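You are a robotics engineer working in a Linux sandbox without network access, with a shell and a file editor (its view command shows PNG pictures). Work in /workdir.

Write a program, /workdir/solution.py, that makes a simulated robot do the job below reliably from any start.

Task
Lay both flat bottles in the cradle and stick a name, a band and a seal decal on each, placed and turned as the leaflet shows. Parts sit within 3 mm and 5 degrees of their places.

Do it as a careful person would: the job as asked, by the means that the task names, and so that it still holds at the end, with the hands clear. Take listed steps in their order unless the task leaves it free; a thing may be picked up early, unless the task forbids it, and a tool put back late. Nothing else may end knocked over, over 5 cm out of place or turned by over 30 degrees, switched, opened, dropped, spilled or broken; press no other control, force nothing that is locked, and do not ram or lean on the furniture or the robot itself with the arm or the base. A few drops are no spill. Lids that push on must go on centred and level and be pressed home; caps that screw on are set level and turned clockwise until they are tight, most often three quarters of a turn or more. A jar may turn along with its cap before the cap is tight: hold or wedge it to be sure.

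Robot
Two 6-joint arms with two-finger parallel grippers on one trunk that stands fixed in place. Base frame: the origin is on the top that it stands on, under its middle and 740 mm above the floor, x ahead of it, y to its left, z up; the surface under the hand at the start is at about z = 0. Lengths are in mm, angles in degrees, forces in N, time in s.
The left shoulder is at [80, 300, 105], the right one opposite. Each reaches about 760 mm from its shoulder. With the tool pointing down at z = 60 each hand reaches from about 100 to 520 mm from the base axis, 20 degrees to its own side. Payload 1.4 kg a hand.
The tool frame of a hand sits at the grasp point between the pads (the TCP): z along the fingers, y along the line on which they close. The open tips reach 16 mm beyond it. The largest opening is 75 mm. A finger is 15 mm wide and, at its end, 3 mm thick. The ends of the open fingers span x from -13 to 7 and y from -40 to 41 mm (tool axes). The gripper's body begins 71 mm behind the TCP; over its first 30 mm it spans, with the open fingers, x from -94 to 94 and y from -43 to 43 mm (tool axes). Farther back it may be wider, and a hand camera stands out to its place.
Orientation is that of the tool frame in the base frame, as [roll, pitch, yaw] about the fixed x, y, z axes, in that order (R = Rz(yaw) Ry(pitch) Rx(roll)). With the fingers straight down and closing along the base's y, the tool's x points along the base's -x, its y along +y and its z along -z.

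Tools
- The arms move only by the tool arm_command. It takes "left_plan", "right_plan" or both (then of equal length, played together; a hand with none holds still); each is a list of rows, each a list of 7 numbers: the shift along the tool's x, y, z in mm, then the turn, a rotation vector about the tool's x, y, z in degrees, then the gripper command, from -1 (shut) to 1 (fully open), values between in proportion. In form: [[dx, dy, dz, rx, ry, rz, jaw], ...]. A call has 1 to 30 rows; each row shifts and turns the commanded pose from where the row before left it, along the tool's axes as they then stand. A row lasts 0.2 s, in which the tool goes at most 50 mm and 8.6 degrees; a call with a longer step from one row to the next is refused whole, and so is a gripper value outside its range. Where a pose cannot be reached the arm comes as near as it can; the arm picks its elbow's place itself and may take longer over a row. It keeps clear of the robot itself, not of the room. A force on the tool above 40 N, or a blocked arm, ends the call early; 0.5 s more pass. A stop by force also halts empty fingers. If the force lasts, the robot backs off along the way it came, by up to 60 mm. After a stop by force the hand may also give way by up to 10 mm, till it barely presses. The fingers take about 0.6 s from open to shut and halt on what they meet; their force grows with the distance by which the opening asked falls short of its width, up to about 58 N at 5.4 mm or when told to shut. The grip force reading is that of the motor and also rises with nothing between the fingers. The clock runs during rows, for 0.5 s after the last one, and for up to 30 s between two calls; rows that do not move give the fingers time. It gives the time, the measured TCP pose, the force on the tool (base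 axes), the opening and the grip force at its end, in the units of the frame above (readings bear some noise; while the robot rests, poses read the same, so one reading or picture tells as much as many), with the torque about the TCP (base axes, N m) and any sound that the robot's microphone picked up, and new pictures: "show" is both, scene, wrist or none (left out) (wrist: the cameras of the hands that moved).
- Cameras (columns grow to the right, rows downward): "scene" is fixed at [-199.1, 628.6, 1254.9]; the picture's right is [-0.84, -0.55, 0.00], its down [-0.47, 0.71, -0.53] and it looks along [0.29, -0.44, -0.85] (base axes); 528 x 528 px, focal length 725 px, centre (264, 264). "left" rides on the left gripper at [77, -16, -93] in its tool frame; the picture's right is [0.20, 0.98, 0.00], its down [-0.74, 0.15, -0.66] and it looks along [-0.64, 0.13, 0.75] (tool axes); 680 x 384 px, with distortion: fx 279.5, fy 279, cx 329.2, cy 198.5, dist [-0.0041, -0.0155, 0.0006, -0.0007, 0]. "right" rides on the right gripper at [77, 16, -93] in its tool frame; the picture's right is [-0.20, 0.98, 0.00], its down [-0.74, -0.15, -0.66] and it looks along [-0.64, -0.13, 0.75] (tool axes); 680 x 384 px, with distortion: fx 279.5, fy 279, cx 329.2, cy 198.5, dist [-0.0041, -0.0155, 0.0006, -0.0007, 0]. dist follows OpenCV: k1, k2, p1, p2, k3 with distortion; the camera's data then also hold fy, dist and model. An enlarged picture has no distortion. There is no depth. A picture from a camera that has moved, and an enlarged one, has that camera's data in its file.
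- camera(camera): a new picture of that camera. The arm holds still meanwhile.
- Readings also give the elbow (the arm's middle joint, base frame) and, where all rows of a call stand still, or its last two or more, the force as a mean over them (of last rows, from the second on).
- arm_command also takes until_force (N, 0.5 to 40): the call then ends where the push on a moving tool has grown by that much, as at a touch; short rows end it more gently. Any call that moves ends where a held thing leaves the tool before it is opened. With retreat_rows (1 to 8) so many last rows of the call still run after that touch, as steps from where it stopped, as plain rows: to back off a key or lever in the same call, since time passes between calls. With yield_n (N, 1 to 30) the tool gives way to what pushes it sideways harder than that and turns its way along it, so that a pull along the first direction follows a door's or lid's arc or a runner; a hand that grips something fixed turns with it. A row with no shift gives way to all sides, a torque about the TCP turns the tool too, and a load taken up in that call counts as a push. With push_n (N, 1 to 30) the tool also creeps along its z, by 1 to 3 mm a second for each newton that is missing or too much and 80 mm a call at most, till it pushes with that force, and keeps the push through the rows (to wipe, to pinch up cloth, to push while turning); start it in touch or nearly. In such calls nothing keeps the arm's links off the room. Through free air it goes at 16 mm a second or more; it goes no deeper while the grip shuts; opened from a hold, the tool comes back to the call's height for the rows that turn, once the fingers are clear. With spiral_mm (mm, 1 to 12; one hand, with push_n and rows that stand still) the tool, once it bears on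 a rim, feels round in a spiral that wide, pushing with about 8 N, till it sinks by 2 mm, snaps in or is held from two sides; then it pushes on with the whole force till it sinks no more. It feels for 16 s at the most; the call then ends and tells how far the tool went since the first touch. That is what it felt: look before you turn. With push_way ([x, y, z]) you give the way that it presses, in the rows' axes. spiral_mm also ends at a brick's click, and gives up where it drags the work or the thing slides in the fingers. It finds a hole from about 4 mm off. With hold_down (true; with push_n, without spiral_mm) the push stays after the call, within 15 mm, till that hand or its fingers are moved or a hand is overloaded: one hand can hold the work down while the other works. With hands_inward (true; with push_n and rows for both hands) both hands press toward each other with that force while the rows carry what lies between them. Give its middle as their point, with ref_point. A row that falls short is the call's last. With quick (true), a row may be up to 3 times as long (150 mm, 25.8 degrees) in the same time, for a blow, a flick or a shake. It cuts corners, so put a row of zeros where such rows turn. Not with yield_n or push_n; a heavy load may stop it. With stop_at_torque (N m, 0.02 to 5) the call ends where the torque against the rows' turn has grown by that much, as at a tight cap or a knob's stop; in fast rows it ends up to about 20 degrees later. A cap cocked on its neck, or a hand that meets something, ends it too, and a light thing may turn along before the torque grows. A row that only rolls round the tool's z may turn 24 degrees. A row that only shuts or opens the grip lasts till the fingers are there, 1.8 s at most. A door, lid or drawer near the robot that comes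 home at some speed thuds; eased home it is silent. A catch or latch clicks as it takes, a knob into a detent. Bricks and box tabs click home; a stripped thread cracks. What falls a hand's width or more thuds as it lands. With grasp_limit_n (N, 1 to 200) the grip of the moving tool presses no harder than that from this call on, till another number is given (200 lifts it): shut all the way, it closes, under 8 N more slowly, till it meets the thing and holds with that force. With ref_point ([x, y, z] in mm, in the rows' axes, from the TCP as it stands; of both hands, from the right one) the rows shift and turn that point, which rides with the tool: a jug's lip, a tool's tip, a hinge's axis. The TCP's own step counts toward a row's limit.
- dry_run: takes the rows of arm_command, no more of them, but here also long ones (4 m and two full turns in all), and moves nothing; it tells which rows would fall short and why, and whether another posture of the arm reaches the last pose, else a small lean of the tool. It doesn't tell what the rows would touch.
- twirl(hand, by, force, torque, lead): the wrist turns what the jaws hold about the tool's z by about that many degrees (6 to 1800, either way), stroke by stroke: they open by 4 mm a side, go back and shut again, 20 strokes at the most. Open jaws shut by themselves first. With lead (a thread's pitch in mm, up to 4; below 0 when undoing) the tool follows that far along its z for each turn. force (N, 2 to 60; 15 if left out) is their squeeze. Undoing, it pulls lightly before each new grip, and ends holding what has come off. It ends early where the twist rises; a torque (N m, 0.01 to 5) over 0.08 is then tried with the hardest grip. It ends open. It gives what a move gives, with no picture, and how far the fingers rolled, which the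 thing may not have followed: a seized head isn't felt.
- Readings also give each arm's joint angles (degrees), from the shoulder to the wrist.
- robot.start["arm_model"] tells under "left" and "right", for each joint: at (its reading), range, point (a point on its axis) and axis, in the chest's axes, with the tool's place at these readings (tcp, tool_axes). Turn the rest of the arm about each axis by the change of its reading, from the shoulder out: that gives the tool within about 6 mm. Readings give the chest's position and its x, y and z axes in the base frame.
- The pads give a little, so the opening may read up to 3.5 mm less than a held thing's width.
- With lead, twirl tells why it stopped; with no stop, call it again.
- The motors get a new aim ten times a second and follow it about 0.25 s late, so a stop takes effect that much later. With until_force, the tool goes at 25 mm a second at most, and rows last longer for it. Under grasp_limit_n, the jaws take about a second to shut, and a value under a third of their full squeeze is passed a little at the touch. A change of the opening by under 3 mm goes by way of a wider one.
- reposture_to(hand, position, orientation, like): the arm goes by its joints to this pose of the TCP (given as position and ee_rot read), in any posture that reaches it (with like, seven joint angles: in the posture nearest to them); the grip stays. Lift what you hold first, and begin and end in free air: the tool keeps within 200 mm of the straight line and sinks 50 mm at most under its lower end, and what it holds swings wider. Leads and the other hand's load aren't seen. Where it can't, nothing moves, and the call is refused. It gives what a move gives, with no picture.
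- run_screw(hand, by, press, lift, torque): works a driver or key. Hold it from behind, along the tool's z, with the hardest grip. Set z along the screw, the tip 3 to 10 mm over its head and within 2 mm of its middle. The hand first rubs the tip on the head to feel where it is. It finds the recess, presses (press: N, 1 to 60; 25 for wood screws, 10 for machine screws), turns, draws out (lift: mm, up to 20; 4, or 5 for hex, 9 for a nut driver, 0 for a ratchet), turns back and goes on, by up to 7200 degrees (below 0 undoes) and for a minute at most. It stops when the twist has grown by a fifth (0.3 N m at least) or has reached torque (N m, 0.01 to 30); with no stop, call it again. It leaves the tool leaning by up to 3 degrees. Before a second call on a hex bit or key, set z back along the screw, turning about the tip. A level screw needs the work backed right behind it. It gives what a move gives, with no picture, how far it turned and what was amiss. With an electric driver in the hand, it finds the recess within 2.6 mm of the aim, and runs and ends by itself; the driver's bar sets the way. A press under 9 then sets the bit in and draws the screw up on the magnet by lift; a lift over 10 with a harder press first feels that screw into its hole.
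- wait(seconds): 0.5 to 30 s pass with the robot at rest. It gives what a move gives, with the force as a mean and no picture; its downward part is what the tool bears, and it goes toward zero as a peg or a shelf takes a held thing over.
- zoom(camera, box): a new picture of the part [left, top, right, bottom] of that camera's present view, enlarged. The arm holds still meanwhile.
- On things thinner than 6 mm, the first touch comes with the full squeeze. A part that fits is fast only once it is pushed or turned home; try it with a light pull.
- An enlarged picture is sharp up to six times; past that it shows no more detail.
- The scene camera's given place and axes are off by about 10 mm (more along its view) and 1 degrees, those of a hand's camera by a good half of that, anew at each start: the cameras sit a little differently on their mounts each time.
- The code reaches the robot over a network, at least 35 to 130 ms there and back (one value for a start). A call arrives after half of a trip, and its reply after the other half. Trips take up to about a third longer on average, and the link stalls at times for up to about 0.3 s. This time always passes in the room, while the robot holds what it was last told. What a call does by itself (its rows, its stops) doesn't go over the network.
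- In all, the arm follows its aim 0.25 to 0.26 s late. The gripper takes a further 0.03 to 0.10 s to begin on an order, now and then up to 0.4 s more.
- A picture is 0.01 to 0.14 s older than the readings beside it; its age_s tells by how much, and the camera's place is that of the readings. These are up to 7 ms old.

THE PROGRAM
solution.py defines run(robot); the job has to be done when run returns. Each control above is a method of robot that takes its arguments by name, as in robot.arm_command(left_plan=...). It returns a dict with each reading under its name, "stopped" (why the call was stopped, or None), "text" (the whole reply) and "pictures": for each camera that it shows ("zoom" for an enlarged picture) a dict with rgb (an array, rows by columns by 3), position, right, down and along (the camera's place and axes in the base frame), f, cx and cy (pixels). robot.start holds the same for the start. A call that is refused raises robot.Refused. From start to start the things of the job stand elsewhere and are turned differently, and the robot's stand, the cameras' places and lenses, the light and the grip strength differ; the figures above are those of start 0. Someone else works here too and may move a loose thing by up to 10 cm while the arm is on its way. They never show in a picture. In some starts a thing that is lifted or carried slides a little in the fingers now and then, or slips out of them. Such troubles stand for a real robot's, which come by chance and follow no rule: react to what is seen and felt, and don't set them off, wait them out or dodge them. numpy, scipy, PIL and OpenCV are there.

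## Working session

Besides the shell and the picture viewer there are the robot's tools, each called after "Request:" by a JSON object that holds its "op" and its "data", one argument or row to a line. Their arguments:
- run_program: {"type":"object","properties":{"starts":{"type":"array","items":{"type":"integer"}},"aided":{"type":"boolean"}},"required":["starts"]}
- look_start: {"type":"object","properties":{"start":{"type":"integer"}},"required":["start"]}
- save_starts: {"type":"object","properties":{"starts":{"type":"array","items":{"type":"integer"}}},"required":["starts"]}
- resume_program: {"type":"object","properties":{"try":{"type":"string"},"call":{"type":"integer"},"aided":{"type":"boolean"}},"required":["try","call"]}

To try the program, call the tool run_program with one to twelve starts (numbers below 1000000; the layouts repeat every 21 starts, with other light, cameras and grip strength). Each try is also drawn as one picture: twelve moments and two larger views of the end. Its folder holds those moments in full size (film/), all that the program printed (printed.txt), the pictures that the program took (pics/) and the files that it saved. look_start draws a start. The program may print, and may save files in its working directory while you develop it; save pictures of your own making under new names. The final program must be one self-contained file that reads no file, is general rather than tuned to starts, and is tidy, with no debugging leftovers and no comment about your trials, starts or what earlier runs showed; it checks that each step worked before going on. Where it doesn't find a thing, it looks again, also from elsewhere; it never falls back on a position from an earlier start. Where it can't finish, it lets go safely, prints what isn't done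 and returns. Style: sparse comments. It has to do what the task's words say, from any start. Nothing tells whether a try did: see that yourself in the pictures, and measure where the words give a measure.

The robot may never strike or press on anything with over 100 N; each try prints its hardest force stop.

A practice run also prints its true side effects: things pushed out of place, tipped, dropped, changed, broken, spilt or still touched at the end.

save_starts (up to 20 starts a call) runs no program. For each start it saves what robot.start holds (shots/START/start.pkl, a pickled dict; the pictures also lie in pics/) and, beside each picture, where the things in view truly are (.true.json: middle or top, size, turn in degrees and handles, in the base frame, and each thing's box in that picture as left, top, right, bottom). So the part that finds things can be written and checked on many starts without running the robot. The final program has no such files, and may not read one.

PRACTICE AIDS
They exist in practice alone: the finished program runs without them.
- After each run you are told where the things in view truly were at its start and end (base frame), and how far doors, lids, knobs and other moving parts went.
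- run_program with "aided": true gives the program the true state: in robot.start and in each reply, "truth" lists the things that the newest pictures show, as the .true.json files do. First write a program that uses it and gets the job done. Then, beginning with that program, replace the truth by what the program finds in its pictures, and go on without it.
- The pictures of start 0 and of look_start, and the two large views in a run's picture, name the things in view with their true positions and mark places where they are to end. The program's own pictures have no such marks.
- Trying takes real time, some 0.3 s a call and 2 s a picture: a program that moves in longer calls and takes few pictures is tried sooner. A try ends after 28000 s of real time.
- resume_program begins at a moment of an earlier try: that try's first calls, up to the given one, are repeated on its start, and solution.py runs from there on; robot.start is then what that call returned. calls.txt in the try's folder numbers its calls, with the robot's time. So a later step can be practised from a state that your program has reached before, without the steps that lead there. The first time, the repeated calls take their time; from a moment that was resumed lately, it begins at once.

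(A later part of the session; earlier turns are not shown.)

```bash
cd /workdir && cat dev/cam.py dev/edge.py dev/things.py dev/prints.py dev/belief.py
```

```text
# ---------------------------------------------------------------- pictures

class View:
    """A picture with its lens; `told` is the camera's pose as the robot reports it."""

    def __init__(self, pic, stance=None):
        self.rgb = np.asarray(pic["rgb"])
        self.f = np.array([pic["f"], pic.get("fy", pic["f"])], float)
        self.c = np.array([pic["cx"], pic["cy"]], float) - 0.5
        self.dist = np.array(pic["dist"], float) if pic.get("dist") is not None else np.zeros(5)
        u, _, vt = np.linalg.svd(np.c_[pic["right"], pic["down"], pic["along"]])
        self.told = pose(u @ vt, pic["position"])
        self.size = np.array(self.rgb.shape[1::-1])
        self.stance, self.maps = stance, {}
        self.mask, self.screens, self.balls = np.zeros(self.rgb.shape[:2], np.float32), [], MAST

    def pixel(self, P):
        """Pixels of points given in the camera's frame."""
        xy = P[..., :2] / np.maximum(P[..., 2:], 1e-3)
        if self.dist.any():
            k1, k2, p1, p2, k3 = self.dist
            x, y = xy[..., 0], xy[..., 1]
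            r2 = np.minimum(x * x + y * y, 2.6)
            k = 1 + r2 * (k1 + r2 * (k2 + r2 * k3))
            xy = np.stack([x * k + 2 * p1 * x * y + p2 * (r2 + 2 * x * x),
                           y * k + p1 * (r2 + 2 * y * y) + 2 * p2 * x * y], -1)
        return xy * self.f + self.c

    def rays(self, uv):
        K = np.array([[self.f[0], 0, self.c[0]], [0, self.f[1], self.c[1]], [0, 0, 1]])
        xy = cv2.undistortPoints(np.asarray(uv, float).reshape(-1, 1, 2), K, self.dist).reshape(-1, 2)
        return np.c_[xy, np.ones(len(xy))]

    def inside(self, uv, edge=1):
        return ((uv >= edge) & (uv <= self.size - 1 - edge)).all(-1)


def sample(img, uv):
    uv = np.asarray(uv, np.float32)
    flat = uv.reshape(-1, 2)
    pad = 1000 - len(flat) % 1000
    grid = np.pad(flat, ((0, pad), (0, 0))).reshape(-1, 1000, 2)
    out = cv2.remap(img, grid, None, cv2.INTER_LINEAR, borderMode=cv2.BORDER_REPLICATE)
    return out.reshape(-1, *img.shape[2:])[:len(flat)].reshape(*uv.shape[:-1], *img.shape[2:])


def colour_map(view, name):
    """A picture in which things of the named colour are high."""
    if name not in view.maps:
        r, g, b = np.moveaxis(view.rgb.astype(np.float32), 2, 0)
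        view.maps[name] = cv2.GaussianBlur({
            "blue": lambda: b - 0.5 * (r + g),
            "red": lambda: 150 * (r - 0.5 * (g + b)) / (r + 60),
            "warm": lambda: r - b,
            "gold": lambda: np.minimum(r, g) - b,
            "white": lambda: np.minimum(np.minimum(r, g), b),
            "dark": lambda: -(r + g + b) / 3,
        }[name](), (0, 0), 0.6)
    return view.maps[name]


def colour_slope(view, name, blur):
    """Gradient of a colour map, scaled so that a step edge gives its height."""
    if (name, blur) not in view.maps:
        smooth = cv2.GaussianBlur(colour_map(view, name), (0, 0), blur)
        view.maps[name, blur] = np.dstack(np.gradient(smooth)[::-1]) * np.float32(2.5 * blur + 1)
    return view.maps[name, blur]


def block(x0, x1, y0, y1, z0, z1=None):
    zs = (z0,) if z1 is None else (z0, z1)
    return np.array([(x, y, z) for z in zs for x, y in ((x0, y0), (x1, y0), (x1, y1), (x0, y1))], float)


def outline(view, T, corners, spacing=4.0):
    """Points on the silhouette of a convex solid, with their outward normals in the picture."""
    P, none = apply(T, corners), (np.zeros((0, 3)), np.zeros((0, 2)))
    if P[:, 2].min() < 8:
        return none
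    xy = P[:, :2] / P[:, 2:]
    i = cv2.convexHull(xy.astype(np.float32), returnPoints=False).ravel()
    j = np.roll(i, -1)
    run = np.r_[0, np.cumsum(np.linalg.norm(xy[j] - xy[i], axis=1) * view.f[0])]
    at = np.arange(spacing / 2, run[-1], max(spacing, run[-1] / 400))
    if len(at) < 3:
        return none
    k = np.searchsorted(run, at) - 1
    i, j, s = i[k], j[k], (at - run[k]) / (run[k + 1] - run[k])
    t = (s * P[i, 2] / (s * P[i, 2] + (1 - s) * P[j, 2]))[:, None]
    Q = P[i] + (P[j] - P[i]) * t
    uv = view.pixel(Q)
    d = view.pixel(Q + (P[j] - P[i]) * 1e-3) - uv
    normal = np.c_[d[:, 1], -d[:, 0]] / (np.linalg.norm(d, axis=1)[:, None] + 1e-12)
    keep = view.inside(uv, 3) & ((Q[:, :2] ** 2).sum(1) < 2.4 * Q[:, 2] ** 2)
    return (corners[i] + (corners[j] - corners[i]) * t)[keep], normal[keep]


def behind_boxes(Q, boxes):
    """Which points lie behind one of the boxes; all in the camera's frame."""
    out = np.zeros(len(Q), bool)
    for T, half in boxes:
        a, d = -T[:3, 3] @ T[:3, :3], Q @ T[:3, :3]
        d = np.where(np.abs(d) < 1e-9, 1e-9, d)
        t0, t1 = (-half - a) / d, (half - a) / d
        enter, leave = np.minimum(t0, t1).max(1), np.maximum(t0, t1).min(1)
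        out |= (enter < leave) & (leave > 0) & (enter < 1 - 1.5 / np.linalg.norm(d, axis=1))
    return out


def behind_balls(Q, balls):
    t = np.clip(Q @ balls[:, :3].T / (Q ** 2).sum(1)[:, None], 0, 1)
    return (np.linalg.norm(Q[:, None] * t[..., None] - balls[:, :3], axis=2) < balls[:, 3]).any(1)


def find_edges(img, uv, normal, reach, least):
    """Offsets along the normals to where the picture falls most steeply, with how steeply."""
    steps = np.arange(-reach - 2, reach + 2.01, 0.5)
    along = np.c_[-normal[:, 1], normal[:, 0]]
    line = uv[:, None] + normal[:, None] * steps[None, :, None]
    profile = sum(sample(img, line + along[:, None] * k) for k in (-1, 0, 1)) / 3
    fall = (profile[:, :-4] - profile[:, 4:] + profile[:, 1:-3] - profile[:, 3:-1]) / 1.5
    steps = steps[2:-2]
    peak = (fall[:, 1:-1] >= fall[:, :-2]) & (fall[:, 1:-1] >= fall[:, 2:])
    k = np.argmax(fall[:, 1:-1] * peak * np.exp(-0.7 * (steps[1:-1] / reach) ** 2), axis=1) + 1
    n = np.arange(len(uv))
    a, b, c = fall[n, k - 1], fall[n, k], fall[n, k + 1]
    offset = steps[k] + 0.25 * np.clip((a - c) / np.minimum(a - 2 * b + c, -1e-6), -1, 1)
    return offset, np.where(peak[n, k - 1] & (b > least), b, 0.0)


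BLADE = np.array([(7, 0, 16), (7, 3, 16), (-6, 0, 16), (-6, 3, 16), (8, 0, -66), (8, 19, -66), (-60, 0, -50),
                  (-88, 0, -66), (-88, 19, -66)], float)


def finger_mask(view, mount, gap, pad=3.0):
    """Where the hand's own fingers and rail stand in its picture."""
    mask = np.zeros(view.rgb.shape[:2], np.uint8)
    parts = [(BLADE + (0, gap / 2, 0)) * (1, s, 1) for s in (1, -1)]
    for corners in parts + [block(-90, 10, -gap / 2 - 22, gap / 2 + 22, -80, -62)]:
        P = apply(inv(mount), corners)
        uv = P[:, :2] / np.maximum(P[:, 2:], 5) * view.f + view.c
        cv2.fillConvexPoly(mask, cv2.convexHull(np.clip(uv, -9000, 9000).astype(np.int32)), 1)
    size = 2 * int(pad * view.f[0] / 130) + 1
    return cv2.dilate(mask, np.ones((size, size), np.uint8)).astype(np.float32)


# ---------------------------------------------------------------- the things of the job (mm, in their own frames)

Solid = namedtuple("Solid", "key corners colour least cut", defaults=[-1e9])
Decal = namedtuple("Decal", "length width on_feeder along turn flap")

CRADLE = ("cradle",)
THINGS = [CRADLE] + [(kind, side) for kind in ("feeder", "bottle") for side in SIDE]
BED_Y, BED_Z, LINER_Z, FEEDER_EDGE = 68.0, 24.0, 75.0, -40.7
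DECALS = {"name": Decal(60.0, 22.0, (-32.5, 3.0), -21.0, 0.0, 20.0),
          "band": Decal(44.0, 22.0, (-38.5, 44.0), -67.0, -90.0, 22.0),
          "seal": Decal(38.0, 32.0, (-38.5, -42.0), 30.0, -90.0, 19.0)}
FINGER = np.array([(5, 0, 16), (5, 1.8, 16), (-7, 2, 16), (-7, 0, 16),
                   (7, 0, -6), (7, 5.1, -6), (-19.4, 5.8, -6), (-19.4, -1.3, -6)])
# cuts across the bottle's body: place along it, half width, half height, radius of the corners
BOTTLE_CUTS = [(-87, 26, 14.3, 4.5), (-86, 27.9, 16.1, 6.2), (-84, 28.7, 17, 7), (48, 28.7, 17, 7),
               (55, 26.8, 16.3, 7), (60, 21.8, 14.5, 7), (61.8, 15, 12, 7)]


def bottle_shape(cuts=BOTTLE_CUTS):
    turns = np.radians([0, 30, 60, 90])
    return np.array([(x, s * (w - r + r * math.cos(a)), 17 + t * (h - r + r * math.sin(a)))
                     for x, w, h, r in cuts for a in turns for s in (1, -1) for t in (1, -1)])


BOTTLE = bottle_shape()


def decal_shape(kind):
    a, b = DECALS[kind].length / 2, DECALS[kind].width / 2
    return np.array([(a, 0, 0), (0, b, 0), (-a, 0, 0), (0, -b, 0)]) if kind == "seal" else block(-a, a, -b, b, 0)


def finger_solids(hand, gap):
    return [Solid(("fingers", hand), (FINGER + (0, gap / 2, 0)) * (1, s, 1), "dark", 10, -3.0) for s in (1, -1)]


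def cradle_solids(free):
    beds = [Solid(CRADLE, block(-82.4, 51.6, -29.2, 29.2, 18, BED_Z) + (0, SIDE[s] * BED_Y, 0), "blue", 10) for s in free]
    return beds + [Solid(CRADLE, block(-96, 92.2, -112.1, 112.1, 0, 4), "dark", 12)]


def feeder_solids(key, stock):
    return [Solid(key, block(FEEDER_EDGE, 38.6, -64, 64, LINER_Z), "white", 25)] + [
        Solid(key, apply(T, decal_shape(kind)), "warm", 20) for kind, T in stock if kind != "seal"]


def screens_of(key):
    """Boxes just inside a thing, which hide what lies behind it."""
    here = np.eye(4)
    if key[0] == "feeder":
        return [box(here, (-38, -63, 0), (37, 63, 73))]
    if key[0] != "cradle":
        return [box(here, (-85, -26, 2), (50, 26, 32))]
    guides = [box(here, (x - 9, y - 4, 0), (x + 9, y + 4, 42)) for x in (40, -72) for y in (102, 34, -34, -102)]
    return guides + [box(here, (-92, y - 23, 0), (-85, y + 23, 42)) for y in (BED_Y, -BED_Y)]


# ---------------------------------------------------------------- finding things in a plan view

CELL = 3.0
PLAN = np.stack(np.meshgrid(np.arange(-30, 600, CELL), np.arange(-660, 660, CELL), indexing="ij"), -1)


def plan_view(view, camera, z):
    """How much each cell of a level plane looks red, blue, white or warm: 0 to 1, and where it is in sight."""
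    Q = apply(inv(camera), np.dstack([PLAN, np.full(PLAN.shape[:2], z)]))
    uv = view.pixel(Q)
    seen = view.inside(uv) & ((Q[..., :2] ** 2).sum(2) < 2.4 * Q[..., 2] ** 2) & (Q[..., 2] > 0)
    seen &= sample(view.mask, uv) < 0.5
    r, g, b = np.moveaxis(sample(cv2.GaussianBlur(view.rgb.astype(np.float32), (0, 0), 0.9), uv), 2, 0)
    pale = np.minimum(np.minimum(r, g), b)
    near = seen & (PLAN[..., 0] < 380) & (np.abs(PLAN[..., 1]) < 540) & (np.maximum(r, b) < 1.6 * pale)
    table = np.percentile(pale[near], 55) if near.sum() > 200 else 110.0
    looks = {"red": ((r - np.maximum(g, b)) / (r + 20) - 0.22) / 0.15,
             "blue": ((b - np.maximum(r, g)) / (b + 15) - 0.2) / 0.15,
             "white": (pale / table - 1.15) / 0.25, "warm": ((r - b) / (r + 20) - 0.2) / 0.15}
    return {name: np.clip(v, 0, 1).astype(np.float32) for name, v in looks.items()}, seen


def pattern(kind, stock=()):
    """Level of a thing's top, and rectangles (x0, x1, y0, y1) that must (+) or must not (-) have a look."""
    if kind == "bottle":
        return 24.0, [("red", -1, (-97, 71, -40, 40)), ("red", 1, (-87, 61, -30, 30))]
    if kind == "cradle":
        return BED_Z, [("blue", w, (-82 - e, 52 + e, y - 29 - e, y + 29 + e)) for y in (BED_Y, -BED_Y)
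                       for w, e in ((-1, 10), (1, 0))]
    if kind == "leaflet":
        return 2.0, [("white", -1, (-24, 12, -240, 240)), ("white", 1, (0, 18, -210, 210))]
    parts = [("white", -1, (-51, 49, -74, 74)), ("white", 1, (-41, 39, -64, 64))]
    for kind, T in stock:
        corners = apply(T, decal_shape(kind) * (0.5 if kind == "seal" else 1))
        bounds = (corners[:, 0].min(), corners[:, 0].max(), corners[:, 1].min(), corners[:, 1].max())
        parts += [("white", -2, bounds)] if kind == "seal" else [("white", 0, bounds), ("warm", 2, bounds)]
    return LINER_Z, parts


def best_match(plans, parts, yaws, region):
    """Place (x, y, yaw) where the pattern fits best, and how well, from 0 to 1 for a whole and flawless one."""
    n = int(max(math.hypot(max(map(abs, r[:2])), max(map(abs, r[2:]))) for *_, r in parts) / CELL) + 1
    u, v = np.meshgrid(*[np.arange(-n, n + 1) * CELL] * 2, indexing="ij")
    count = np.maximum(sum(seen for _, seen in plans), 1)
    signs = {name: (sum((2 * looks[name] - 1) * seen for looks, seen in plans) / count).astype(np.float32)
             for name, *_ in parts}
    best = (-1.0, None)
    for yaw in yaws:
        c, s = math.cos(math.radians(yaw)), math.sin(math.radians(yaw))
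        x, y = c * u + s * v, c * v - s * u
        kernels = {name: np.zeros(u.shape, np.float32) for name in signs}
        for name, weight, (x0, x1, y0, y1) in parts:
            kernels[name][(x >= x0) & (x <= x1) & (y >= y0) & (y <= y1)] = weight
        score = sum(cv2.filter2D(signs[name], -1, k, borderType=cv2.BORDER_CONSTANT) for name, k in kernels.items())
        score = np.where(region, score, -1e9) / sum(np.abs(k).sum() for k in kernels.values())
        i = np.unravel_index(np.argmax(score), score.shape)
        best = max(best, (float(score[i]), (*PLAN[i], yaw)), key=lambda b: b[0])
    return best


# ---------------------------------------------------------------- finding a decal by its gold print

FINE = 3.0  # cells to the mm


def cells(a, b):
    x, y = np.meshgrid(np.arange(-round(a * FINE), round(a * FINE) + 1), np.arange(-round(b * FINE), round(b * FINE) + 1))
    return np.dstack([x, y, 0 * x]) / FINE


def within(kind, p, margin):
    a, b = DECALS[kind].length / 2, DECALS[kind].width / 2
    x, y = np.abs(p[..., 0]), np.abs(p[..., 1])
    return (x * b + y * a - a * b) / math.hypot(a, b) < margin if kind == "seal" else np.maximum(x - a, y - b) < margin


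def relief(img):
    return cv2.GaussianBlur(img, (0, 0), 0.35 * FINE) - cv2.GaussianBlur(img, (0, 0), 1.8 * FINE)


def gold_at(view, T, p):
    """The gold in a picture at points of a frame, and which of them are in sight."""
    uv = view.pixel(apply(T, p))
    return sample(colour_map(view, "gold"), uv), view.inside(uv) & (sample(view.mask, uv) < 0.5)


class Print:
    """A decal's look, taken from a picture in which its pose T is known."""

    def __init__(self, kind, view, T):
        self.kind, self.p = kind, cells(DECALS[kind].length / 2 + 3, DECALS[kind].width / 2 + 3)
        gold, seen = gold_at(view, T, self.p)
        inside = within(kind, self.p, 0.2)
        self.look = relief(gold * inside)
        self.quality = float(self.look[within(kind, self.p, -1)].std() * seen[inside].all())
        keep("print", 128 + 4 * self.look)

    def find(self, view, T, reach=9.0, held=False):
        """How well the print is seen near the pose T, its (x, y, turn) there, and the height of a held one's fold."""
        d = DECALS[self.kind]
        fold = d.flap - d.length / 2
        used = within(self.kind, self.p, 2) & (self.p[..., 0] > (fold + 1.5 if held else -99))
        field = cells(self.p[-1, -1, 0] + reach, self.p[-1, -1, 1] + reach)
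        look, best = (self.look * used).astype(np.float32), (0.0, np.zeros(3))

        def laid(x, y, turn, height=0.0):
            slope = math.degrees(math.atan2(height, d.length - d.flap))
            end = pose(None, (d.length / 2, 0, 0))
            return T @ flat_pose(x, y, turn) @ end @ pose(rot("y", slope)) @ inv(end)

        for turn, height in itertools.product(np.arange(-1.6 * reach, 1.7 * reach, 2.4), (0, 3, 6) if held else (0,)):
            gold, seen = gold_at(view, laid(0, 0, turn, height), field)
            img = relief(gold) * seen
            power = cv2.matchTemplate(img * img, used.astype(np.float32), cv2.TM_CCORR) + 0.5 * used.sum()
            score = cv2.matchTemplate(img, look, cv2.TM_CCORR) / np.sqrt(power * (look ** 2).sum())
            j, i = np.unravel_index(np.argmax(score), score.shape)
            if score[j, i] > best[0]:
                shift = rot("z", turn)[:2, :2] @ (np.array([i, j]) / FINE - reach)
                best = float(score[j, i]), np.r_[shift, turn, height]

        def misfit(v):
            gold, seen = gold_at(view, laid(*v[:3], v[3] * held), self.p)
            img = (relief(gold) * seen)[used]
            return np.r_[img / (np.linalg.norm(img) + 1e-6) - look[used] / np.linalg.norm(look), 0.03 * (v[3] - 2)]

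        if best[0] < 0.25:
            return best[0], np.zeros(3), 0.0
        v = best[1]
        for _ in range(6):
            J = np.array([(misfit(v + e) - misfit(v - e)) / 0.3 for e in 0.15 * np.eye(4)]).T
            v = v - np.clip(1.5 * np.linalg.lstsq(J, misfit(v), rcond=None)[0], -1, 1)
        keep("match", np.vstack([128 + 4 * relief(gold_at(view, laid(*v[:3], v[3] * held), self.p)[0]), 128 + 4 * look]))
        return float(1 - (misfit(v)[:-1] ** 2).sum() / 2), v[:3], float(v[3])


# ---------------------------------------------------------------- where things and hands truly are

Fit = namedtuple("Fit", "x P hits surprise")
MASSES = [(1, (0, 0, 130), 1.3), (2, (-50, 0, 125), 1.0), (3, (-40, 0, 60), 0.45), (4, (0, 0, 0), 0.4),
          (5, (5, 0, 85), 0.7)]


def gravity_torque(hand, q):
    F, s = link_frames(hand, q), SIDE[hand]
    axes = [-s * F[0][:3, 2], F[1][:3, 1], F[2][:3, 1], F[3][:3, 1], -s * F[4][:3, 0], -s * F[5][:3, 2]]
    torque = np.zeros(6)
    for k, centre, mass in MASSES:
        p = apply(F[k], centre)
        for j in range(k + 1):
            d = p - F[j][:3, 3]
            torque[j] += 0.00981 * mass * (d[0] * axes[j][1] - d[1] * axes[j][0])
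    return torque


class Stance:
    """An arm as its motors read it; `lag` is command less reading."""

    def __init__(self, hand, q, lag=np.zeros(6), gap=75.0):
        self.hand, self.q, self.gap = hand, q, gap
        self.load, self.push = gravity_torque(hand, q), np.tanh(lag / 0.2)


class Belief:
    """Kalman filter over the arms' errors, the cameras' mounts and the places of things."""

    def __init__(self, mounts):
        self.mounts, self.at, self.rest, self.known = mounts, {}, {}, set()
        self.x, self.P, self.prior = np.zeros(0), np.zeros((0, 0)), np.zeros(0)
        for h in SIDE:
            self.set((h, "base"), (4, 4, 4, 0.9, 0.9, 0.9))
            self.set((h, "joint"), (1.2, 0.8, 1.0, 1.3, 1.3, 1.3))
            self.set((h, "sag"), (0.01, 0.06, 0.08, 0.3, 0.4, 0.4), (0, 0.06, 0.05, 0.4, 0.4, 0.4))
            self.set((h, "play"), (0.06,) * 6, (-0.14, -0.05, -0.04, -0.06, -0.05, -0.07))
            self.set((h, "mount"), (4, 4, 11, 0.6, 0.6, 0.6))
            self.set((h, "now"), (0.1,) * 6)

    def set(self, key, sigma, value=0.0):
        if key not in self.at:
            n = len(self.x)
            self.at[key] = np.arange(n, n + len(sigma))
            self.x, self.P, self.prior = (np.pad(a, (0, len(sigma))) for a in (self.x, self.P, self.prior))
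        i = self.at[key]
        self.x[i], self.P[i], self.P[:, i] = value, 0, 0
        self.P[i, i], self.prior[i] = np.square(sigma), sigma if key[0] in SIDE else 30
        self.known.add(key)

    def doubt(self, keep):
        """Keeps only this share of what the pictures have told, before they are gone through again."""
        P = np.linalg.inv(keep * np.linalg.inv(self.P) + (1 - keep) * np.diag(self.prior ** -2))
        self.P = (P + P.T) / 2

    def forget(self, key):
        """The states stay in place, unused until the thing is set anew."""
        self.known.discard(key)

    def loosen(self, key, sigma):
        i = self.at[key]
        self.P[i, i] += np.square(sigma)

    def moved(self, hand, degrees):
        """The part of an arm's error that no model covers fades as the arm moves."""
        i, keep = self.at[hand, "now"], math.exp(-degrees / 25) * 0.9
        self.x[i] *= keep
        self.P[i] *= keep
        self.P[:, i] *= keep
        self.P[i, i] += 0.1 ** 2 * (1 - keep ** 2)

    def base(self, hand, x):
        foot = pose(None, (60, 300 * SIDE[hand], 0))
        return foot @ twist(x[self.at[hand, "base"]]) @ inv(foot)

    def bias(self, st, x):
        part = {k: x[self.at[st.hand, k]] for k in ("joint", "sag", "play", "now")}
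        return part["joint"] + part["now"] + part["sag"] * st.load + part["play"] * st.push

    def tool(self, st, x=None):
        x = self.x if x is None else x
        return self.base(st.hand, x) @ forward(st.hand, st.q + self.bias(st, x))

    def joints(self, hand, T, lag=np.zeros(6)):
        """Readings at which the tool is truly at T."""
        q = inverse(hand, inv(self.base(hand, self.x)) @ T)
        return None if q is None else q - self.bias(Stance(hand, q, lag), self.x)

    def mount(self, hand, x=None):
        return self.mounts[hand] @ twist((self.x if x is None else x)[self.at[hand, "mount"]])

    def camera(self, view, x=None):
        return self.tool(view.stance, x) @ self.mount(view.stance.hand, x)

    def thing(self, key, x=None):
        """A lying thing's pose in the room; a held one's pose in the tool's frame."""
        v = (self.x if x is None else x)[self.at[key]]
        return self.rest[key] @ twist(v) if key[0] == "held" else flat_pose(*v, self.rest.get(key, 0.0))

    def seen_from(self, view, key, x=None):
        x = self.x if x is None else x
        if key[0] in ("fingers", "held"):
            T = inv(self.mount(key[1], x))
            return T @ self.thing(key, x) if key[0] == "held" else T
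        return inv(self.camera(view, x)) @ self.thing(key, x)

    def slope(self, view, key):
        """How a thing's pose in the camera's frame changes with the state."""
        parts = [key] if key in self.at else []
        parts += [(view.stance.hand, k) for k in ("mount", "base", "joint", "sag", "play", "now")]
        J, back = np.zeros((6, len(self.x))), inv(self.seen_from(view, key))
        for i in np.concatenate([self.at[k] for k in parts]):
            x = self.x.copy()
            x[i] += 0.01
            D = self.seen_from(view, key, x) @ back
            J[:, i] = np.r_[D[:3, 3], D[2, 1], D[0, 2], D[1, 0]] / 0.01
        return J

    def attach(self, view, key):
        """A thing that was just placed by a picture shares the error of that picture's camera."""
        J, i = self.slope(view, key), self.at[key]
        weight = np.c_[np.eye(3), np.cross(np.eye(3), self.seen_from(view, key)[:3, 3]).T]
        weight = np.r_[weight, np.c_[np.zeros((3, 3)), 60 * np.eye(3)]]
        own, F = weight @ J[:, i], np.eye(len(self.x))
        J[:, i] = 0
        F[i] -= np.linalg.lstsq(own, weight @ J, rcond=None)[0]
        self.P = F @ self.P @ F.T

    def covered(self, view, Q, x=None):
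        """Which points, given in the camera's frame, are hidden by fingers, arms or things."""
        boxes = [(self.seen_from(view, key, x) @ T, half) for key, (T, half) in view.screens]
        balls = np.c_[apply(inv(self.camera(view, x)), view.balls[:, :3]), view.balls[:, 3]]
        return (sample(view.mask, view.pixel(Q)) > 0.5) | behind_boxes(Q, boxes) | behind_balls(Q, balls)

    def contours(self, view, solids, x):
        """For each solid, the points of its outline that should be in sight."""
        out = []
        for solid in solids:
            T = self.seen_from(view, solid.key, x)
            p, normal = outline(view, T, solid.corners)
            ok = p[:, 2] > solid.cut
            if solid.key[0] != "fingers" and len(p):
                ok &= ~self.covered(view, apply(T, p), x)
            if ok.any():
                out.append((solid, p[ok], normal[ok], view.pixel(apply(T, p[ok]))))
        return out

    def gradient(self, view, key, p, normal, x, slopes):
        Q = apply(self.seen_from(view, key, x), p)
        g = np.c_[normal, -(normal * Q[:, :2]).sum(1) / Q[:, 2]] * view.f[0] / Q[:, 2:]
        return view.pixel(Q), np.c_[g, np.cross(Q, g)] @ slopes[key]

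    def search(self, view, solids, slopes):
        """Tries out the few ways in which the picture is most uncertain; gives the best state and its roughness."""
        parts = self.contours(view, solids, self.x)
        if sum(len(p) for _, p, _, _ in parts) < 12:
            return self.x, 0.0
        J = np.concatenate([np.stack([self.gradient(view, s.key, p, n * 0 + e, self.x, slopes)[1] for e in np.eye(2)], 1)
                            for s, p, n, _ in parts])
        root = np.linalg.cholesky(self.P)
        U, S, Vt = np.linalg.svd(J.reshape(-1, len(self.x)) @ root, full_matrices=False)
        spread = S / math.sqrt(len(J))
        n = min(int((spread > 2).sum()), 4)
        if not n:
            return self.x, 3 * spread[0]
        step = max(2.5, (np.prod(6.6 * spread[:n]) / 30000) ** (1 / n))
        z = np.stack(np.meshgrid(*[np.arange(-int(3.3 * s / step), int(3.3 * s / step) + 1) * step / s
                                   for s in spread[:n]]), -1).reshape(-1, n)
        z = z[(z ** 2).sum(1) < 11].astype(np.float32)
        modes, score, k = (U[:, :n] * S[:n]).reshape(-1, 2, n).astype(np.float32), -0.4 * (z ** 2).sum(1), 0
        every = len(J) // 160 + 1
        for solid, p, normal, uv in parts:
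            at = uv[::every].astype(np.float32) + np.einsum("nij,hj->hni", modes[k:k + len(p):every], z)
            fall = -(sample(colour_slope(view, solid.colour, 0.6 * step), at) * normal[::every]).sum(2)
            score += np.clip(fall / (2 * solid.least), -0.3, 1).sum(1)
            k += len(p)
        return self.x + root @ Vt[:n].T @ z[np.argmax(score)], 1.5 * step + 3 * spread[n]

    def fit(self, view, solids):
        """State and covariance that agree with the picture, and for each thing how many of its edge points did."""
        slopes = {k: self.slope(view, k) for k in {s.key for s in solids}}
        x, reach = self.search(view, solids, slopes)
        x, reach, info = x.copy(), min(max(reach, 4.0), 14.0), np.linalg.inv(self.P)
        while True:
            found, hits = [], {}
            for solid, p, normal, uv in self.contours(view, solids, x):
                offset, steep = find_edges(colour_map(view, solid.colour), uv, normal, reach, solid.least)
                good = steep > 0
                found.append((solid.key, p[good], normal[good], (uv + normal * offset[:, None])[good], len(p)))
            for scale in (reach / 2.5, reach / 4, reach / 5):
                H, pull, hits = info.copy(), info @ (x - self.x), {}
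                for key, p, normal, edge, tried in found:
                    uv, J = self.gradient(view, key, p, normal, x, slopes)
                    r = ((uv - edge) * normal).sum(1)
                    w = 1 / (1 + (r / scale) ** 2) ** 1.5 / (2.5 * scale) ** 2
                    H += J.T @ (J * w[:, None])
                    pull += J.T @ (w * r)
                    hits[key] = hits.get(key, 0) + np.array([(np.abs(r) < 1.1).sum(), tried])
                x -= np.linalg.solve(H, pull)
            if reach <= 2.5:
                P = np.linalg.inv(H)
                return Fit(x, (P + P.T) / 2, hits, float((x - self.x) @ info @ (x - self.x)))
            reach = max(2.5, reach * 0.6)
```

```bash
cd /workdir && cat dev/eyes.py dev/plan.py dev/scout.py
```

```text
# ---------------------------------------------------------------- looking

class Eyes(Arms):
    """Finds the things and keeps the belief up to date."""

    def __init__(self, robot):
        super().__init__(robot)
        self.slots = {(kind, side): (side, flat_pose(*d.on_feeder, 0, LINER_Z + 0.3))
                      for kind, d in DECALS.items() for side in SIDE}
        self.holding, self.leaflet, self.rng = {}, None, np.random.default_rng(0)

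    def things(self, h=None):
        return [k for k in THINGS + [("held", h)] if k in self.belief.known]

    def solids(self, key):
        if key == CRADLE:
            return cradle_solids([side for side in SIDE if not self.belief.rest.get(("bottle", side))])
        if key[0] == "feeder":
            return feeder_solids(key, self.stock(key[1]))
        return [Solid(key, BOTTLE, "red", 18, 16 if key[0] == "bottle" and self.belief.rest[key] else -1)]

    def stock(self, side):
        return [(kind, T) for (kind, _), (feeder, T) in self.slots.items() if feeder == side]

    def body(self, h):
        return arm_balls(h, self.q(h), hand_balls(h, self.opening(h)))

    def shoot(self, h, points=None):
        """A picture from a hand's camera; an enlarged one of the points, if there are any."""
        if points is None:
            picture = self.robot.camera(camera=h)["pictures"][h]
        else:
            lens = self.lens[h]
            uv = lens.pixel(apply(inv(self.tool(h) @ self.belief.mount(h)), points))
            size = lens.size * np.clip((np.ptp(uv, axis=0) / lens.size).max(), 0.25, 0.9)
            corner = np.clip((uv.min(0) + uv.max(0) - size) / 2, 0, lens.size - size)
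            picture = self.robot.zoom(camera=h, box=[int(v) for v in (*corner, *(corner + size))])["pictures"]["zoom"]
        view = View(picture, self.stance(h))
        view.balls = np.r_[MAST, self.body(OTHER[h]), self.body(h)[:12]]
        return self.prepare(view)

    def prepare(self, view):
        h = view.stance.hand
        view.mask = finger_mask(view, self.belief.mount(h), view.stance.gap)
        view.screens = [(key, b) for key in self.things(h) for b in screens_of(key)]
        return view

    def accept(self, fit):
        self.belief.x, self.belief.P = fit.x, fit.P

    def find_fingers(self, views):
        """The camera's place on the hand, from the fingers' outline against the brighter backgrounds."""
        h, view = views[0].stance.hand, copy.copy(views[0])
        grey = np.sort([v.rgb.mean(2) for v in views], 0)[-2].astype(np.float32)
        view.maps = {"dark": -cv2.GaussianBlur(np.minimum(grey, np.median(grey[:190])), (0, 0), 0.6)}
        fit = self.belief.fit(view, finger_solids(h, view.stance.gap))
        good, tried = fit.hits.get(("fingers", h), (0, 1))
        note("fingers", h, good, tried, fit.x[self.belief.at[h, "mount"]])
        if good > 0.7 * tried:
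            self.accept(fit)
        return good > 0.7 * tried

    def update(self, view, keys=None):
        """Fits the known things to a picture. Gives those that were confirmed and those that were missed."""
        keys, missed = self.things(view.stance.hand) if keys is None else keys, set()
        for key in keys:
            self.belief.loosen(key, 0.04)
        while keys:
            fit = self.belief.fit(view, [s for key in keys for s in self.solids(key)])
            share = {key: good / tried for key, (good, tried) in fit.hits.items() if tried >= 12}
            note("  fit", {k: v.tolist() for k, v in fit.hits.items()}, round(fit.surprise, 1))
            if not share:
                break
            worst = min(share, key=share.get)
            if share[worst] > 0.3 and fit.surprise < 45:
                if sum(good for good, _ in fit.hits.values()) < 25:
                    break
                self.accept(fit)
                return {key for key, (good, _) in fit.hits.items() if good >= 25}, missed
            keys = [key for key in share if key != worst]
            missed.add(worst)
        return set(), missed

    def region(self, key):
        x, y = PLAN[..., 0], PLAN[..., 1]
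        region = (x > 40) & (x < 460)
        if key != CRADLE:
            middle = self.belief.thing(CRADLE)[1, 3] if CRADLE in self.belief.known else 0.0
            region &= SIDE[key[1]] * (y - middle) > 20
        for other in self.things():
            if other != key and other[0] == key[0]:
                region &= np.linalg.norm(PLAN - self.belief.thing(other)[:2, 3], axis=2) > 70
        return region

    def detect(self, view, key):
        """Looks for a thing anywhere in the picture, and takes it into the belief if its edges bear that out."""
        z, parts = pattern(key[0], self.stock(key[-1]))
        plan = plan_view(view, self.belief.camera(view), z)
        yaws = range(-180, 180, 5) if key[0] == "feeder" and len(parts) > 2 else range(-90, 90, 5)
        score, place = best_match([plan], parts, yaws, self.region(key))
        if score < 0.55:
            return False
        before, fits = copy.deepcopy(self.belief), []
        view.screens = [s for s in view.screens if s[0] != key]
        for turned in ((0, 1) if key[0] == "bottle" else (0,)):
            x, y, yaw = place
            shift = -26 * turned * rot("z", yaw)[:2, 0]
            self.belief.set(key, (3.5, 3.5, 2.5), (x + shift[0], y + shift[1], wrap(yaw + 180 * turned)))
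            self.belief.rest[key] = 0.0
            self.belief.attach(view, key)
            fit = self.belief.fit(view, self.solids(key))
            good, tried = fit.hits.get(key, (0, 1))
            fits.append((good / tried - 0.06 * turned, good, fit))
        share, good, fit = max(fits, key=lambda f: f[0])
        note("  detect", key, round(score, 2), place, [(round(f[0], 2), int(f[1])) for f in fits], fit.x[self.belief.at[key]])
        if share < 0.55 or good < 40:
            self.belief = before
            return False
        self.accept(fit)
        self.prepare(view)
        return True

    def find_leaflet(self, views):
        z, parts = pattern("leaflet")
        plans = [plan_view(v, self.belief.camera(v), z) for v in views]
        score, place = best_match(plans, parts, range(-30, 31, 3), PLAN[..., 0] > 300)
        note("leaflet", round(score, 2), place)
        self.leaflet = flat_pose(*place) if score > 0.4 else None


# ---------------------------------------------------------------- choosing grips

Pinch = namedtuple("Pinch", "hand flip skew pick lay")
Grasp = namedtuple("Grasp", "hand flip lean along")
PARK = np.array([-50, -15, 85, 70, 90, 0.0])
SEAT_X, SEAT_Z, BOTTLE_TOP, HOVER, PINCH_DEPTH = 3.2, 26.0, 34.0, 42.0, 11.0
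FINGER_EDGES = np.array([(x, y, z) for z in range(16, -36, -6) for y in (0, 2 + (16 - z) * 0.17)
                         for x in (6, -7 - (16 - z) * 0.6 - max(-6 - z, 0) * 0.3)])


def parked_balls(hand):
    return arm_balls(hand, PARK, hand_balls(hand, 75))


def finger_points(gap):
    return np.concatenate([(FINGER_EDGES + (0, gap / 2, 0)) * (1, s, 1) for s in (1, -1)])


def pinch_pose(frame, pinch, pitch, x, z, gap):
    """Tool pose with the lower finger's tip at (x, z) of a frame whose x runs along the decal, away from the hand."""
    R = rot("y", pitch) @ np.array([[0, 0, 1], [1, 0, 0], [0, 1, 0]]) @ rot("y", pinch.skew) @ rot("z", 180 * pinch.flip)
    return frame @ pose(R, (x, 0, z) + rot("y", pitch)[:, 2] * gap / 2 - R @ TIP)


def fold_frame(T, kind):
    """From a decal's middle to the line along which its pinched flap folds up."""
    return T @ pose(None, (DECALS[kind].flap - DECALS[kind].length / 2, 0, 0))


def ray(pitch):
    return np.array([-math.cos(math.radians(pitch)), math.sin(math.radians(pitch))])


def scoop_path(kind, pitch, skew):
    """Opening, and places of the lower fingertip from under the flap's end to where the flap lies against it."""
    flap, corner = DECALS[kind].flap, 6 * abs(math.sin(math.radians(skew)))
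    first, last = 7 - corner / 2, PINCH_DEPTH - corner / 2
    way = [flap * ray(pitch * t) - (first + (last - first) * t ** 3) * ray(pitch) for t in np.linspace(0, 1, 7)]
    way.insert(0, way[0] - (7, 1.5))
    return max(26.0, (5 - way[0][1] + corner * ray(pitch)[1]) / -ray(pitch)[0]), way


def fold_path(kind, pitch):
    """Places of the fingertips from where the held decal lies flat up to where only its far end touches."""
    d = DECALS[kind]
    rest = d.length - d.flap
    return [(rest, 0) + rest * ray(pitch * t) + (d.flap - PINCH_DEPTH) * ray(pitch) for t in np.linspace(0, 1, 7)]


class Planner(Eyes):
    """Knows the room and chooses how to hold things."""

    def boxes(self, without=None):
        thing, here, out = self.belief.thing, np.eye(4), []
        out.append(box(here, (480, -700, 0), (700, 700, 72)))
        if self.leaflet is None:
            out.append(box(pose(rot("y", 27), (345, 0, 0)), (0, -420, -20), (100, 420, 300)))
        else:
            out.append(box(self.leaflet @ pose(rot("y", 27)), (0, -214, -20), (100, 214, 300)))
        if any(key not in self.belief.known and key != without for key in THINGS):
            out.append(box(here, (60, -600, 0), (480, 600, 78)))
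        for key in self.things():
            if key == CRADLE:
                out.append(box(thing(key), (-96, -112, 0), (92, 112, BED_Z)))
                out.append(box(thing(key), (138, -60, 0), (162, 60, 56)))
                out += [box(thing(key), (x0, -112, 0), (x1, 112, 44)) for x0, x1 in ((-93, -62), (30, 80))]
            elif key[0] == "feeder":
                out.append(box(thing(key), (FEEDER_EDGE, -66, 0), (41, 66, LINER_Z)))
                out += [box(self.on_feeder(decal), (-DECALS[decal[0]].length / 2, -11, -1), (0, 11, 0.5))
                        for decal, (side, _) in self.slots.items() if side == key[1] and decal != without]
            elif key != without:
                out.append(box(thing(key), (-87, -29, 0), (87, 29, BOTTLE_TOP)))
        return out

    def space(self, h, gap=None, without=None, other=None):
        tool = hand_balls(h, self.gap[h] if gap is None else gap)
        if h in self.holding:
            tool, without = np.r_[self.holding[h][1], tool], self.holding[h][0]
        other = self.body(OTHER[h]) if other is None else other
        B = self.belief
        return Space(h, self.boxes(without), other, tool, B.base(h, B.x), B.bias(self.stance(h), B.x))

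    def on_feeder(self, decal):
        side, T = self.slots[decal]
        return self.belief.thing(("feeder", side)) @ T

    def on_bottle(self, decal):
        d = DECALS[decal[0]]
        return self.belief.thing(("bottle", decal[1])) @ flat_pose(d.along, 0, d.turn, BOTTLE_TOP + 0.3)

    def seat(self, side):
        return self.belief.thing(CRADLE) @ pose(None, (SEAT_X, SIDE[side] * BED_Y, SEAT_Z))

    def strain(self, h, steps, without=None):
        """How awkward the worst of some (pose, gap) is for the arm: 0 if easy, None if out of the question."""
        parked, worst, spaces = parked_balls(OTHER[h]), 0.0, {}
        qs = [self.belief.joints(h, T) for T, _ in steps]
        if min(map(joint_room, qs)) < 1.8:
            return None
        for q, (T, gap) in zip(qs, steps):
            if gap not in spaces:
                spaces[gap] = self.space(h, gap, without, parked)
            room, robot = spaces[gap].room_gaps(q)[:-N_TIP].min(), spaces[gap].robot_gaps(q).min()
            fingers = spaces[gap].distance(apply(T, finger_points(gap))).min()
            if room < 6 or robot < 11 or fingers < 2:
                return None
            worst = max(worst, max(20 - room, 0) + max(28 - robot, 0) + 2 * max(8 - joint_room(q), 0) + 2 * max(4 - fingers, 0))
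        return worst

    def best_pitch(self, decal, pinch, place, picking):
        """The least awkward pitch at which to take a decal from a place or to lay it there, and its cost."""
        kind, best = decal[0], (np.inf, None)
        for pitch in sorted(range(30, 81 if picking else 91, 5), key=lambda p: abs(p - 52)):
            price, arc = 0.02 * (pitch - 52) ** 2, fold_path(kind, pitch)
            tips = [(arc[0], 0), (arc[-1] + (0, 20), 0)]
            if picking:
                gap, way = scoop_path(kind, pitch, pinch.skew)
                tips += [(tip, gap) for tip in (way[0] + 22 * ray(pitch), way[0], way[1], way[-1])]
            else:
                tips += [(arc[0] + (-16, 2), 10)]
            if price < best[0] and tips[-1][1] <= 75:
                steps = [(pinch_pose(fold_frame(place, kind), pinch, pitch, *tip, gap), gap) for tip, gap in tips]
                strain = self.strain(pinch.hand, steps, decal)
                if strain is not None and price + strain < best[0]:
                    best = price + strain, pitch
        return best

    def choose_pinch(self, decal, source, goal):
        options = []
        for h, flip, skew in itertools.product(SIDE, (0, 1), range(-60, 61, 15)):
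            pinch = Pinch(h, flip, skew, 0, 0)
            cost, lay = self.best_pitch(decal, pinch, goal, False)
            more, pick = (0, None) if lay is None else self.best_pitch(decal, pinch, source, True)
            if pick is not None:
                options.append((cost + more + 0.35 * abs(skew) + 3 * (h != decal[1]), Pinch(h, flip, skew, pick, lay)))
        return sorted(options)

    def grasp_pose(self, bottle, grasp):
        R = rot("y", 180 + grasp.lean) @ rot("z", 180 * grasp.flip)
        return bottle @ pose(R, (grasp.along, 0, 22.5))

    def grasp_strain(self, key, bottle, grasp):
        T = self.grasp_pose(bottle, grasp)
        return self.strain(grasp.hand, [(T, 75), (shifted(T, z=HOVER), 75)], key)

    def choose_grasp(self, key, goal):
        options = []
        for h, flip, lean, along in itertools.product(SIDE, (0, 1), range(-36, 37, 9), (-10, -30, 8)):
            grasp = Grasp(h, flip, lean, along)
            cost = 0.25 * abs(lean) + 0.5 * abs(along + 10) + 4 * flip + 3 * (h != key[1])
            for place in (self.belief.thing(key), goal):
                strain = self.grasp_strain(key, place, grasp)
                if strain is None:
                    break
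                cost += strain
            else:
                options.append((cost, grasp))
        return sorted(options)

    def viewpoint(self, h, points, dist, steep=50, away=()):
        """Joints from which the hand's camera has the points in sight, if possible not from the places `away`."""
        mount, lens, middle, options = self.belief.mount(h), self.lens[h], points.mean(0), []
        mask, now, rng = finger_mask(lens, mount, self.gap[h], 4), self.q(h), self.rng
        for _ in range(3000):
            tilt, far = rng.uniform(0, steep), rng.uniform(0.85, 1.3)
            D = rot("z", rng.uniform(0, 360)) @ rot("y", 180 - tilt)
            R = D @ rot("z", rng.uniform(0, 360)) @ rot("x", rng.uniform(-25, 8)) @ rot("y", rng.uniform(-22, 22))
            C = pose(R, middle - D[:, 2] * far * dist)
            q = inverse(h, C @ inv(mount))
            if joint_room(q) > 4:
                uv = lens.pixel(apply(inv(C), points))
                seen = (lens.inside(uv, 12) & (sample(mask, uv) < 0.5)).mean()
                crowd = sum(max(0.0, 1 - np.linalg.norm(C[:3, 3] - p) / (0.6 * dist)) for p in away)
                options.append((150 * (1 - seen) + 0.7 * tilt + 0.1 * np.abs(q - now).max() + 40 * abs(far - 1) + 80 * crowd, C))
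        space = self.space(h, other=parked_balls(OTHER[h]))
        for cost, C in sorted(options, key=lambda o: o[0]):
            q = self.belief.joints(h, C @ inv(mount))
            if joint_room(q) > 3 and space.clearance(q) > 24:
                return cost, h, q
        return np.inf, h, None


# ---------------------------------------------------------------- going about and looking round

def patch(T, a, b, z=30.0):
    return apply(T, [(i * a, j * b, z) for i in np.linspace(-1, 1, 5) for j in np.linspace(-1, 1, 5)])


def area(x, y, a=130, b=130):
    return patch(flat_pose(x, y, 0), a, b)


class Scout(Planner):
    """Moves the arms through the room, one at a time, and finds the things."""

    def travel(self, h, goal):
        if goal is not PARK:
            self.park(OTHER[h])
        if h in self.adrift:
            self.cmd[h] = self.q(h)
        for margin in (22.0, 12.0):
            way = self.space(h).path(self.cmd[h], goal, margin)
            if way is not None:
                if not self.follow(h, way):
                    raise Trouble("the %s arm was stopped on its way" % h)
                return
        raise Trouble("there is no free way for the %s arm" % h)

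    def travel_to(self, h, T):
        q = self.belief.joints(h, T)
        if joint_room(q) < 0.5:
            raise Trouble("a pose is out of reach")
        self.travel(h, q)

    def park(self, h):
        if np.abs(self.q(h) - PARK).max() > 5:
            self.travel(h, PARK)

    def look_at(self, points, dist, hands=SIDE, steep=50, away=()):
        options = [self.viewpoint(h, points, dist, steep, away) for h in hands]
        _, h, q = min(options, key=lambda o: o[0] + 15 * (np.abs(self.q(o[1]) - PARK).max() < 5))
        if q is None:
            raise Trouble("there is no place to look from")
        self.travel(h, q)
        return self.shoot(h)

    def scan(self, view, keys=THINGS):
        self.update(self.prepare(view))
        for key in keys:
            if key not in self.belief.known:
                self.detect(view, key)

    def replay(self, views):
        for view in views:
            self.belief.moved(view.stance.hand, 90)
            self.scan(view)

    def survey(self):
        for h in SIDE:
            self.follow(h, [self.cmd[h], np.array([self.cmd[h][0], -12, 93, 83, 90, 0])])
            self.park(h)
        views = {}
        for h, s in SIDE.items():
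            areas = [area(160, 470 * s, 110, 70), area(280, 380 * s), area(250, 200 * s), area(230, 30 * s, 150)]
            views[h] = [self.look_at(points, 330, [h]) for points in areas]
            while not self.find_fingers(views[h]):
                if len(views[h]) > 7:
                    raise Trouble("the %s fingers can't be made out" % h)
                views[h].append(self.look_at(area(280, self.rng.uniform(100, 450) * s, 60, 60), 260, [h]))
            self.replay(views[h][::-1])
        self.find_leaflet(views["left"] + views["right"])
        for key in THINGS:
            if key not in self.belief.known:
                self.search(key)
        for h in ("right", "left"):
            places = []
            for _ in range(2):
                views[h].append(self.look_at(self.extent(CRADLE), 230, [h], away=places))
                self.update(views[h][-1])
                places.append(views[h][-1].told[:3, 3])
        self.belief.doubt(0.08)
        for h in ("right", "left"):
            self.find_fingers(views[h])
            self.replay(views[h])

    def extent(self, key):
        size = {"cradle": (85, 100, BED_Z), "feeder": (55, 66, LINER_Z), "bottle": (92, 34, BOTTLE_TOP)}[key[0]]
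        return patch(self.belief.thing(key), *size)

    def search(self, key, near=None):
        self.belief.forget(key)
        s = SIDE.get(key[-1], 0)
        areas = [area(270, 350 * s), area(160, 470 * s, 110, 90), area(240, 180 * s), area(340, 480 * s), area(200, 40 * s)]
        places = []
        for points in ([] if near is None else [area(*near)]) + areas * 2:
            view = self.look_at(points, 330, away=places)
            self.scan(view, [key])
            if key in self.belief.known:
                return view
            places.append(view.told[:3, 3])
        raise Trouble("the %s can't be found" % " ".join(key[::-1]))

    def locate(self, key, hands=SIDE, away=()):
        """Takes a close look at a thing, and looks for it anew if it isn't where it was."""
        for _ in range(3):
            if key not in self.belief.known:
                self.search(key)
            view = self.look_at(self.extent(key), 200, hands, 40, away)
            if self.confirm(view, key):
                return view
            away = [*away, view.told[:3, 3]]
            if key not in self.belief.known:
                self.search(key, self.belief.thing(key)[:2, 3])
        raise Trouble("the %s can't be made out" % " ".join(key[::-1]))

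    def confirm(self, view, key):
        found, missed = self.update(view)
        if key in missed and key != CRADLE:
            self.belief.forget(key)
            self.detect(view, key)
        return key in found
```

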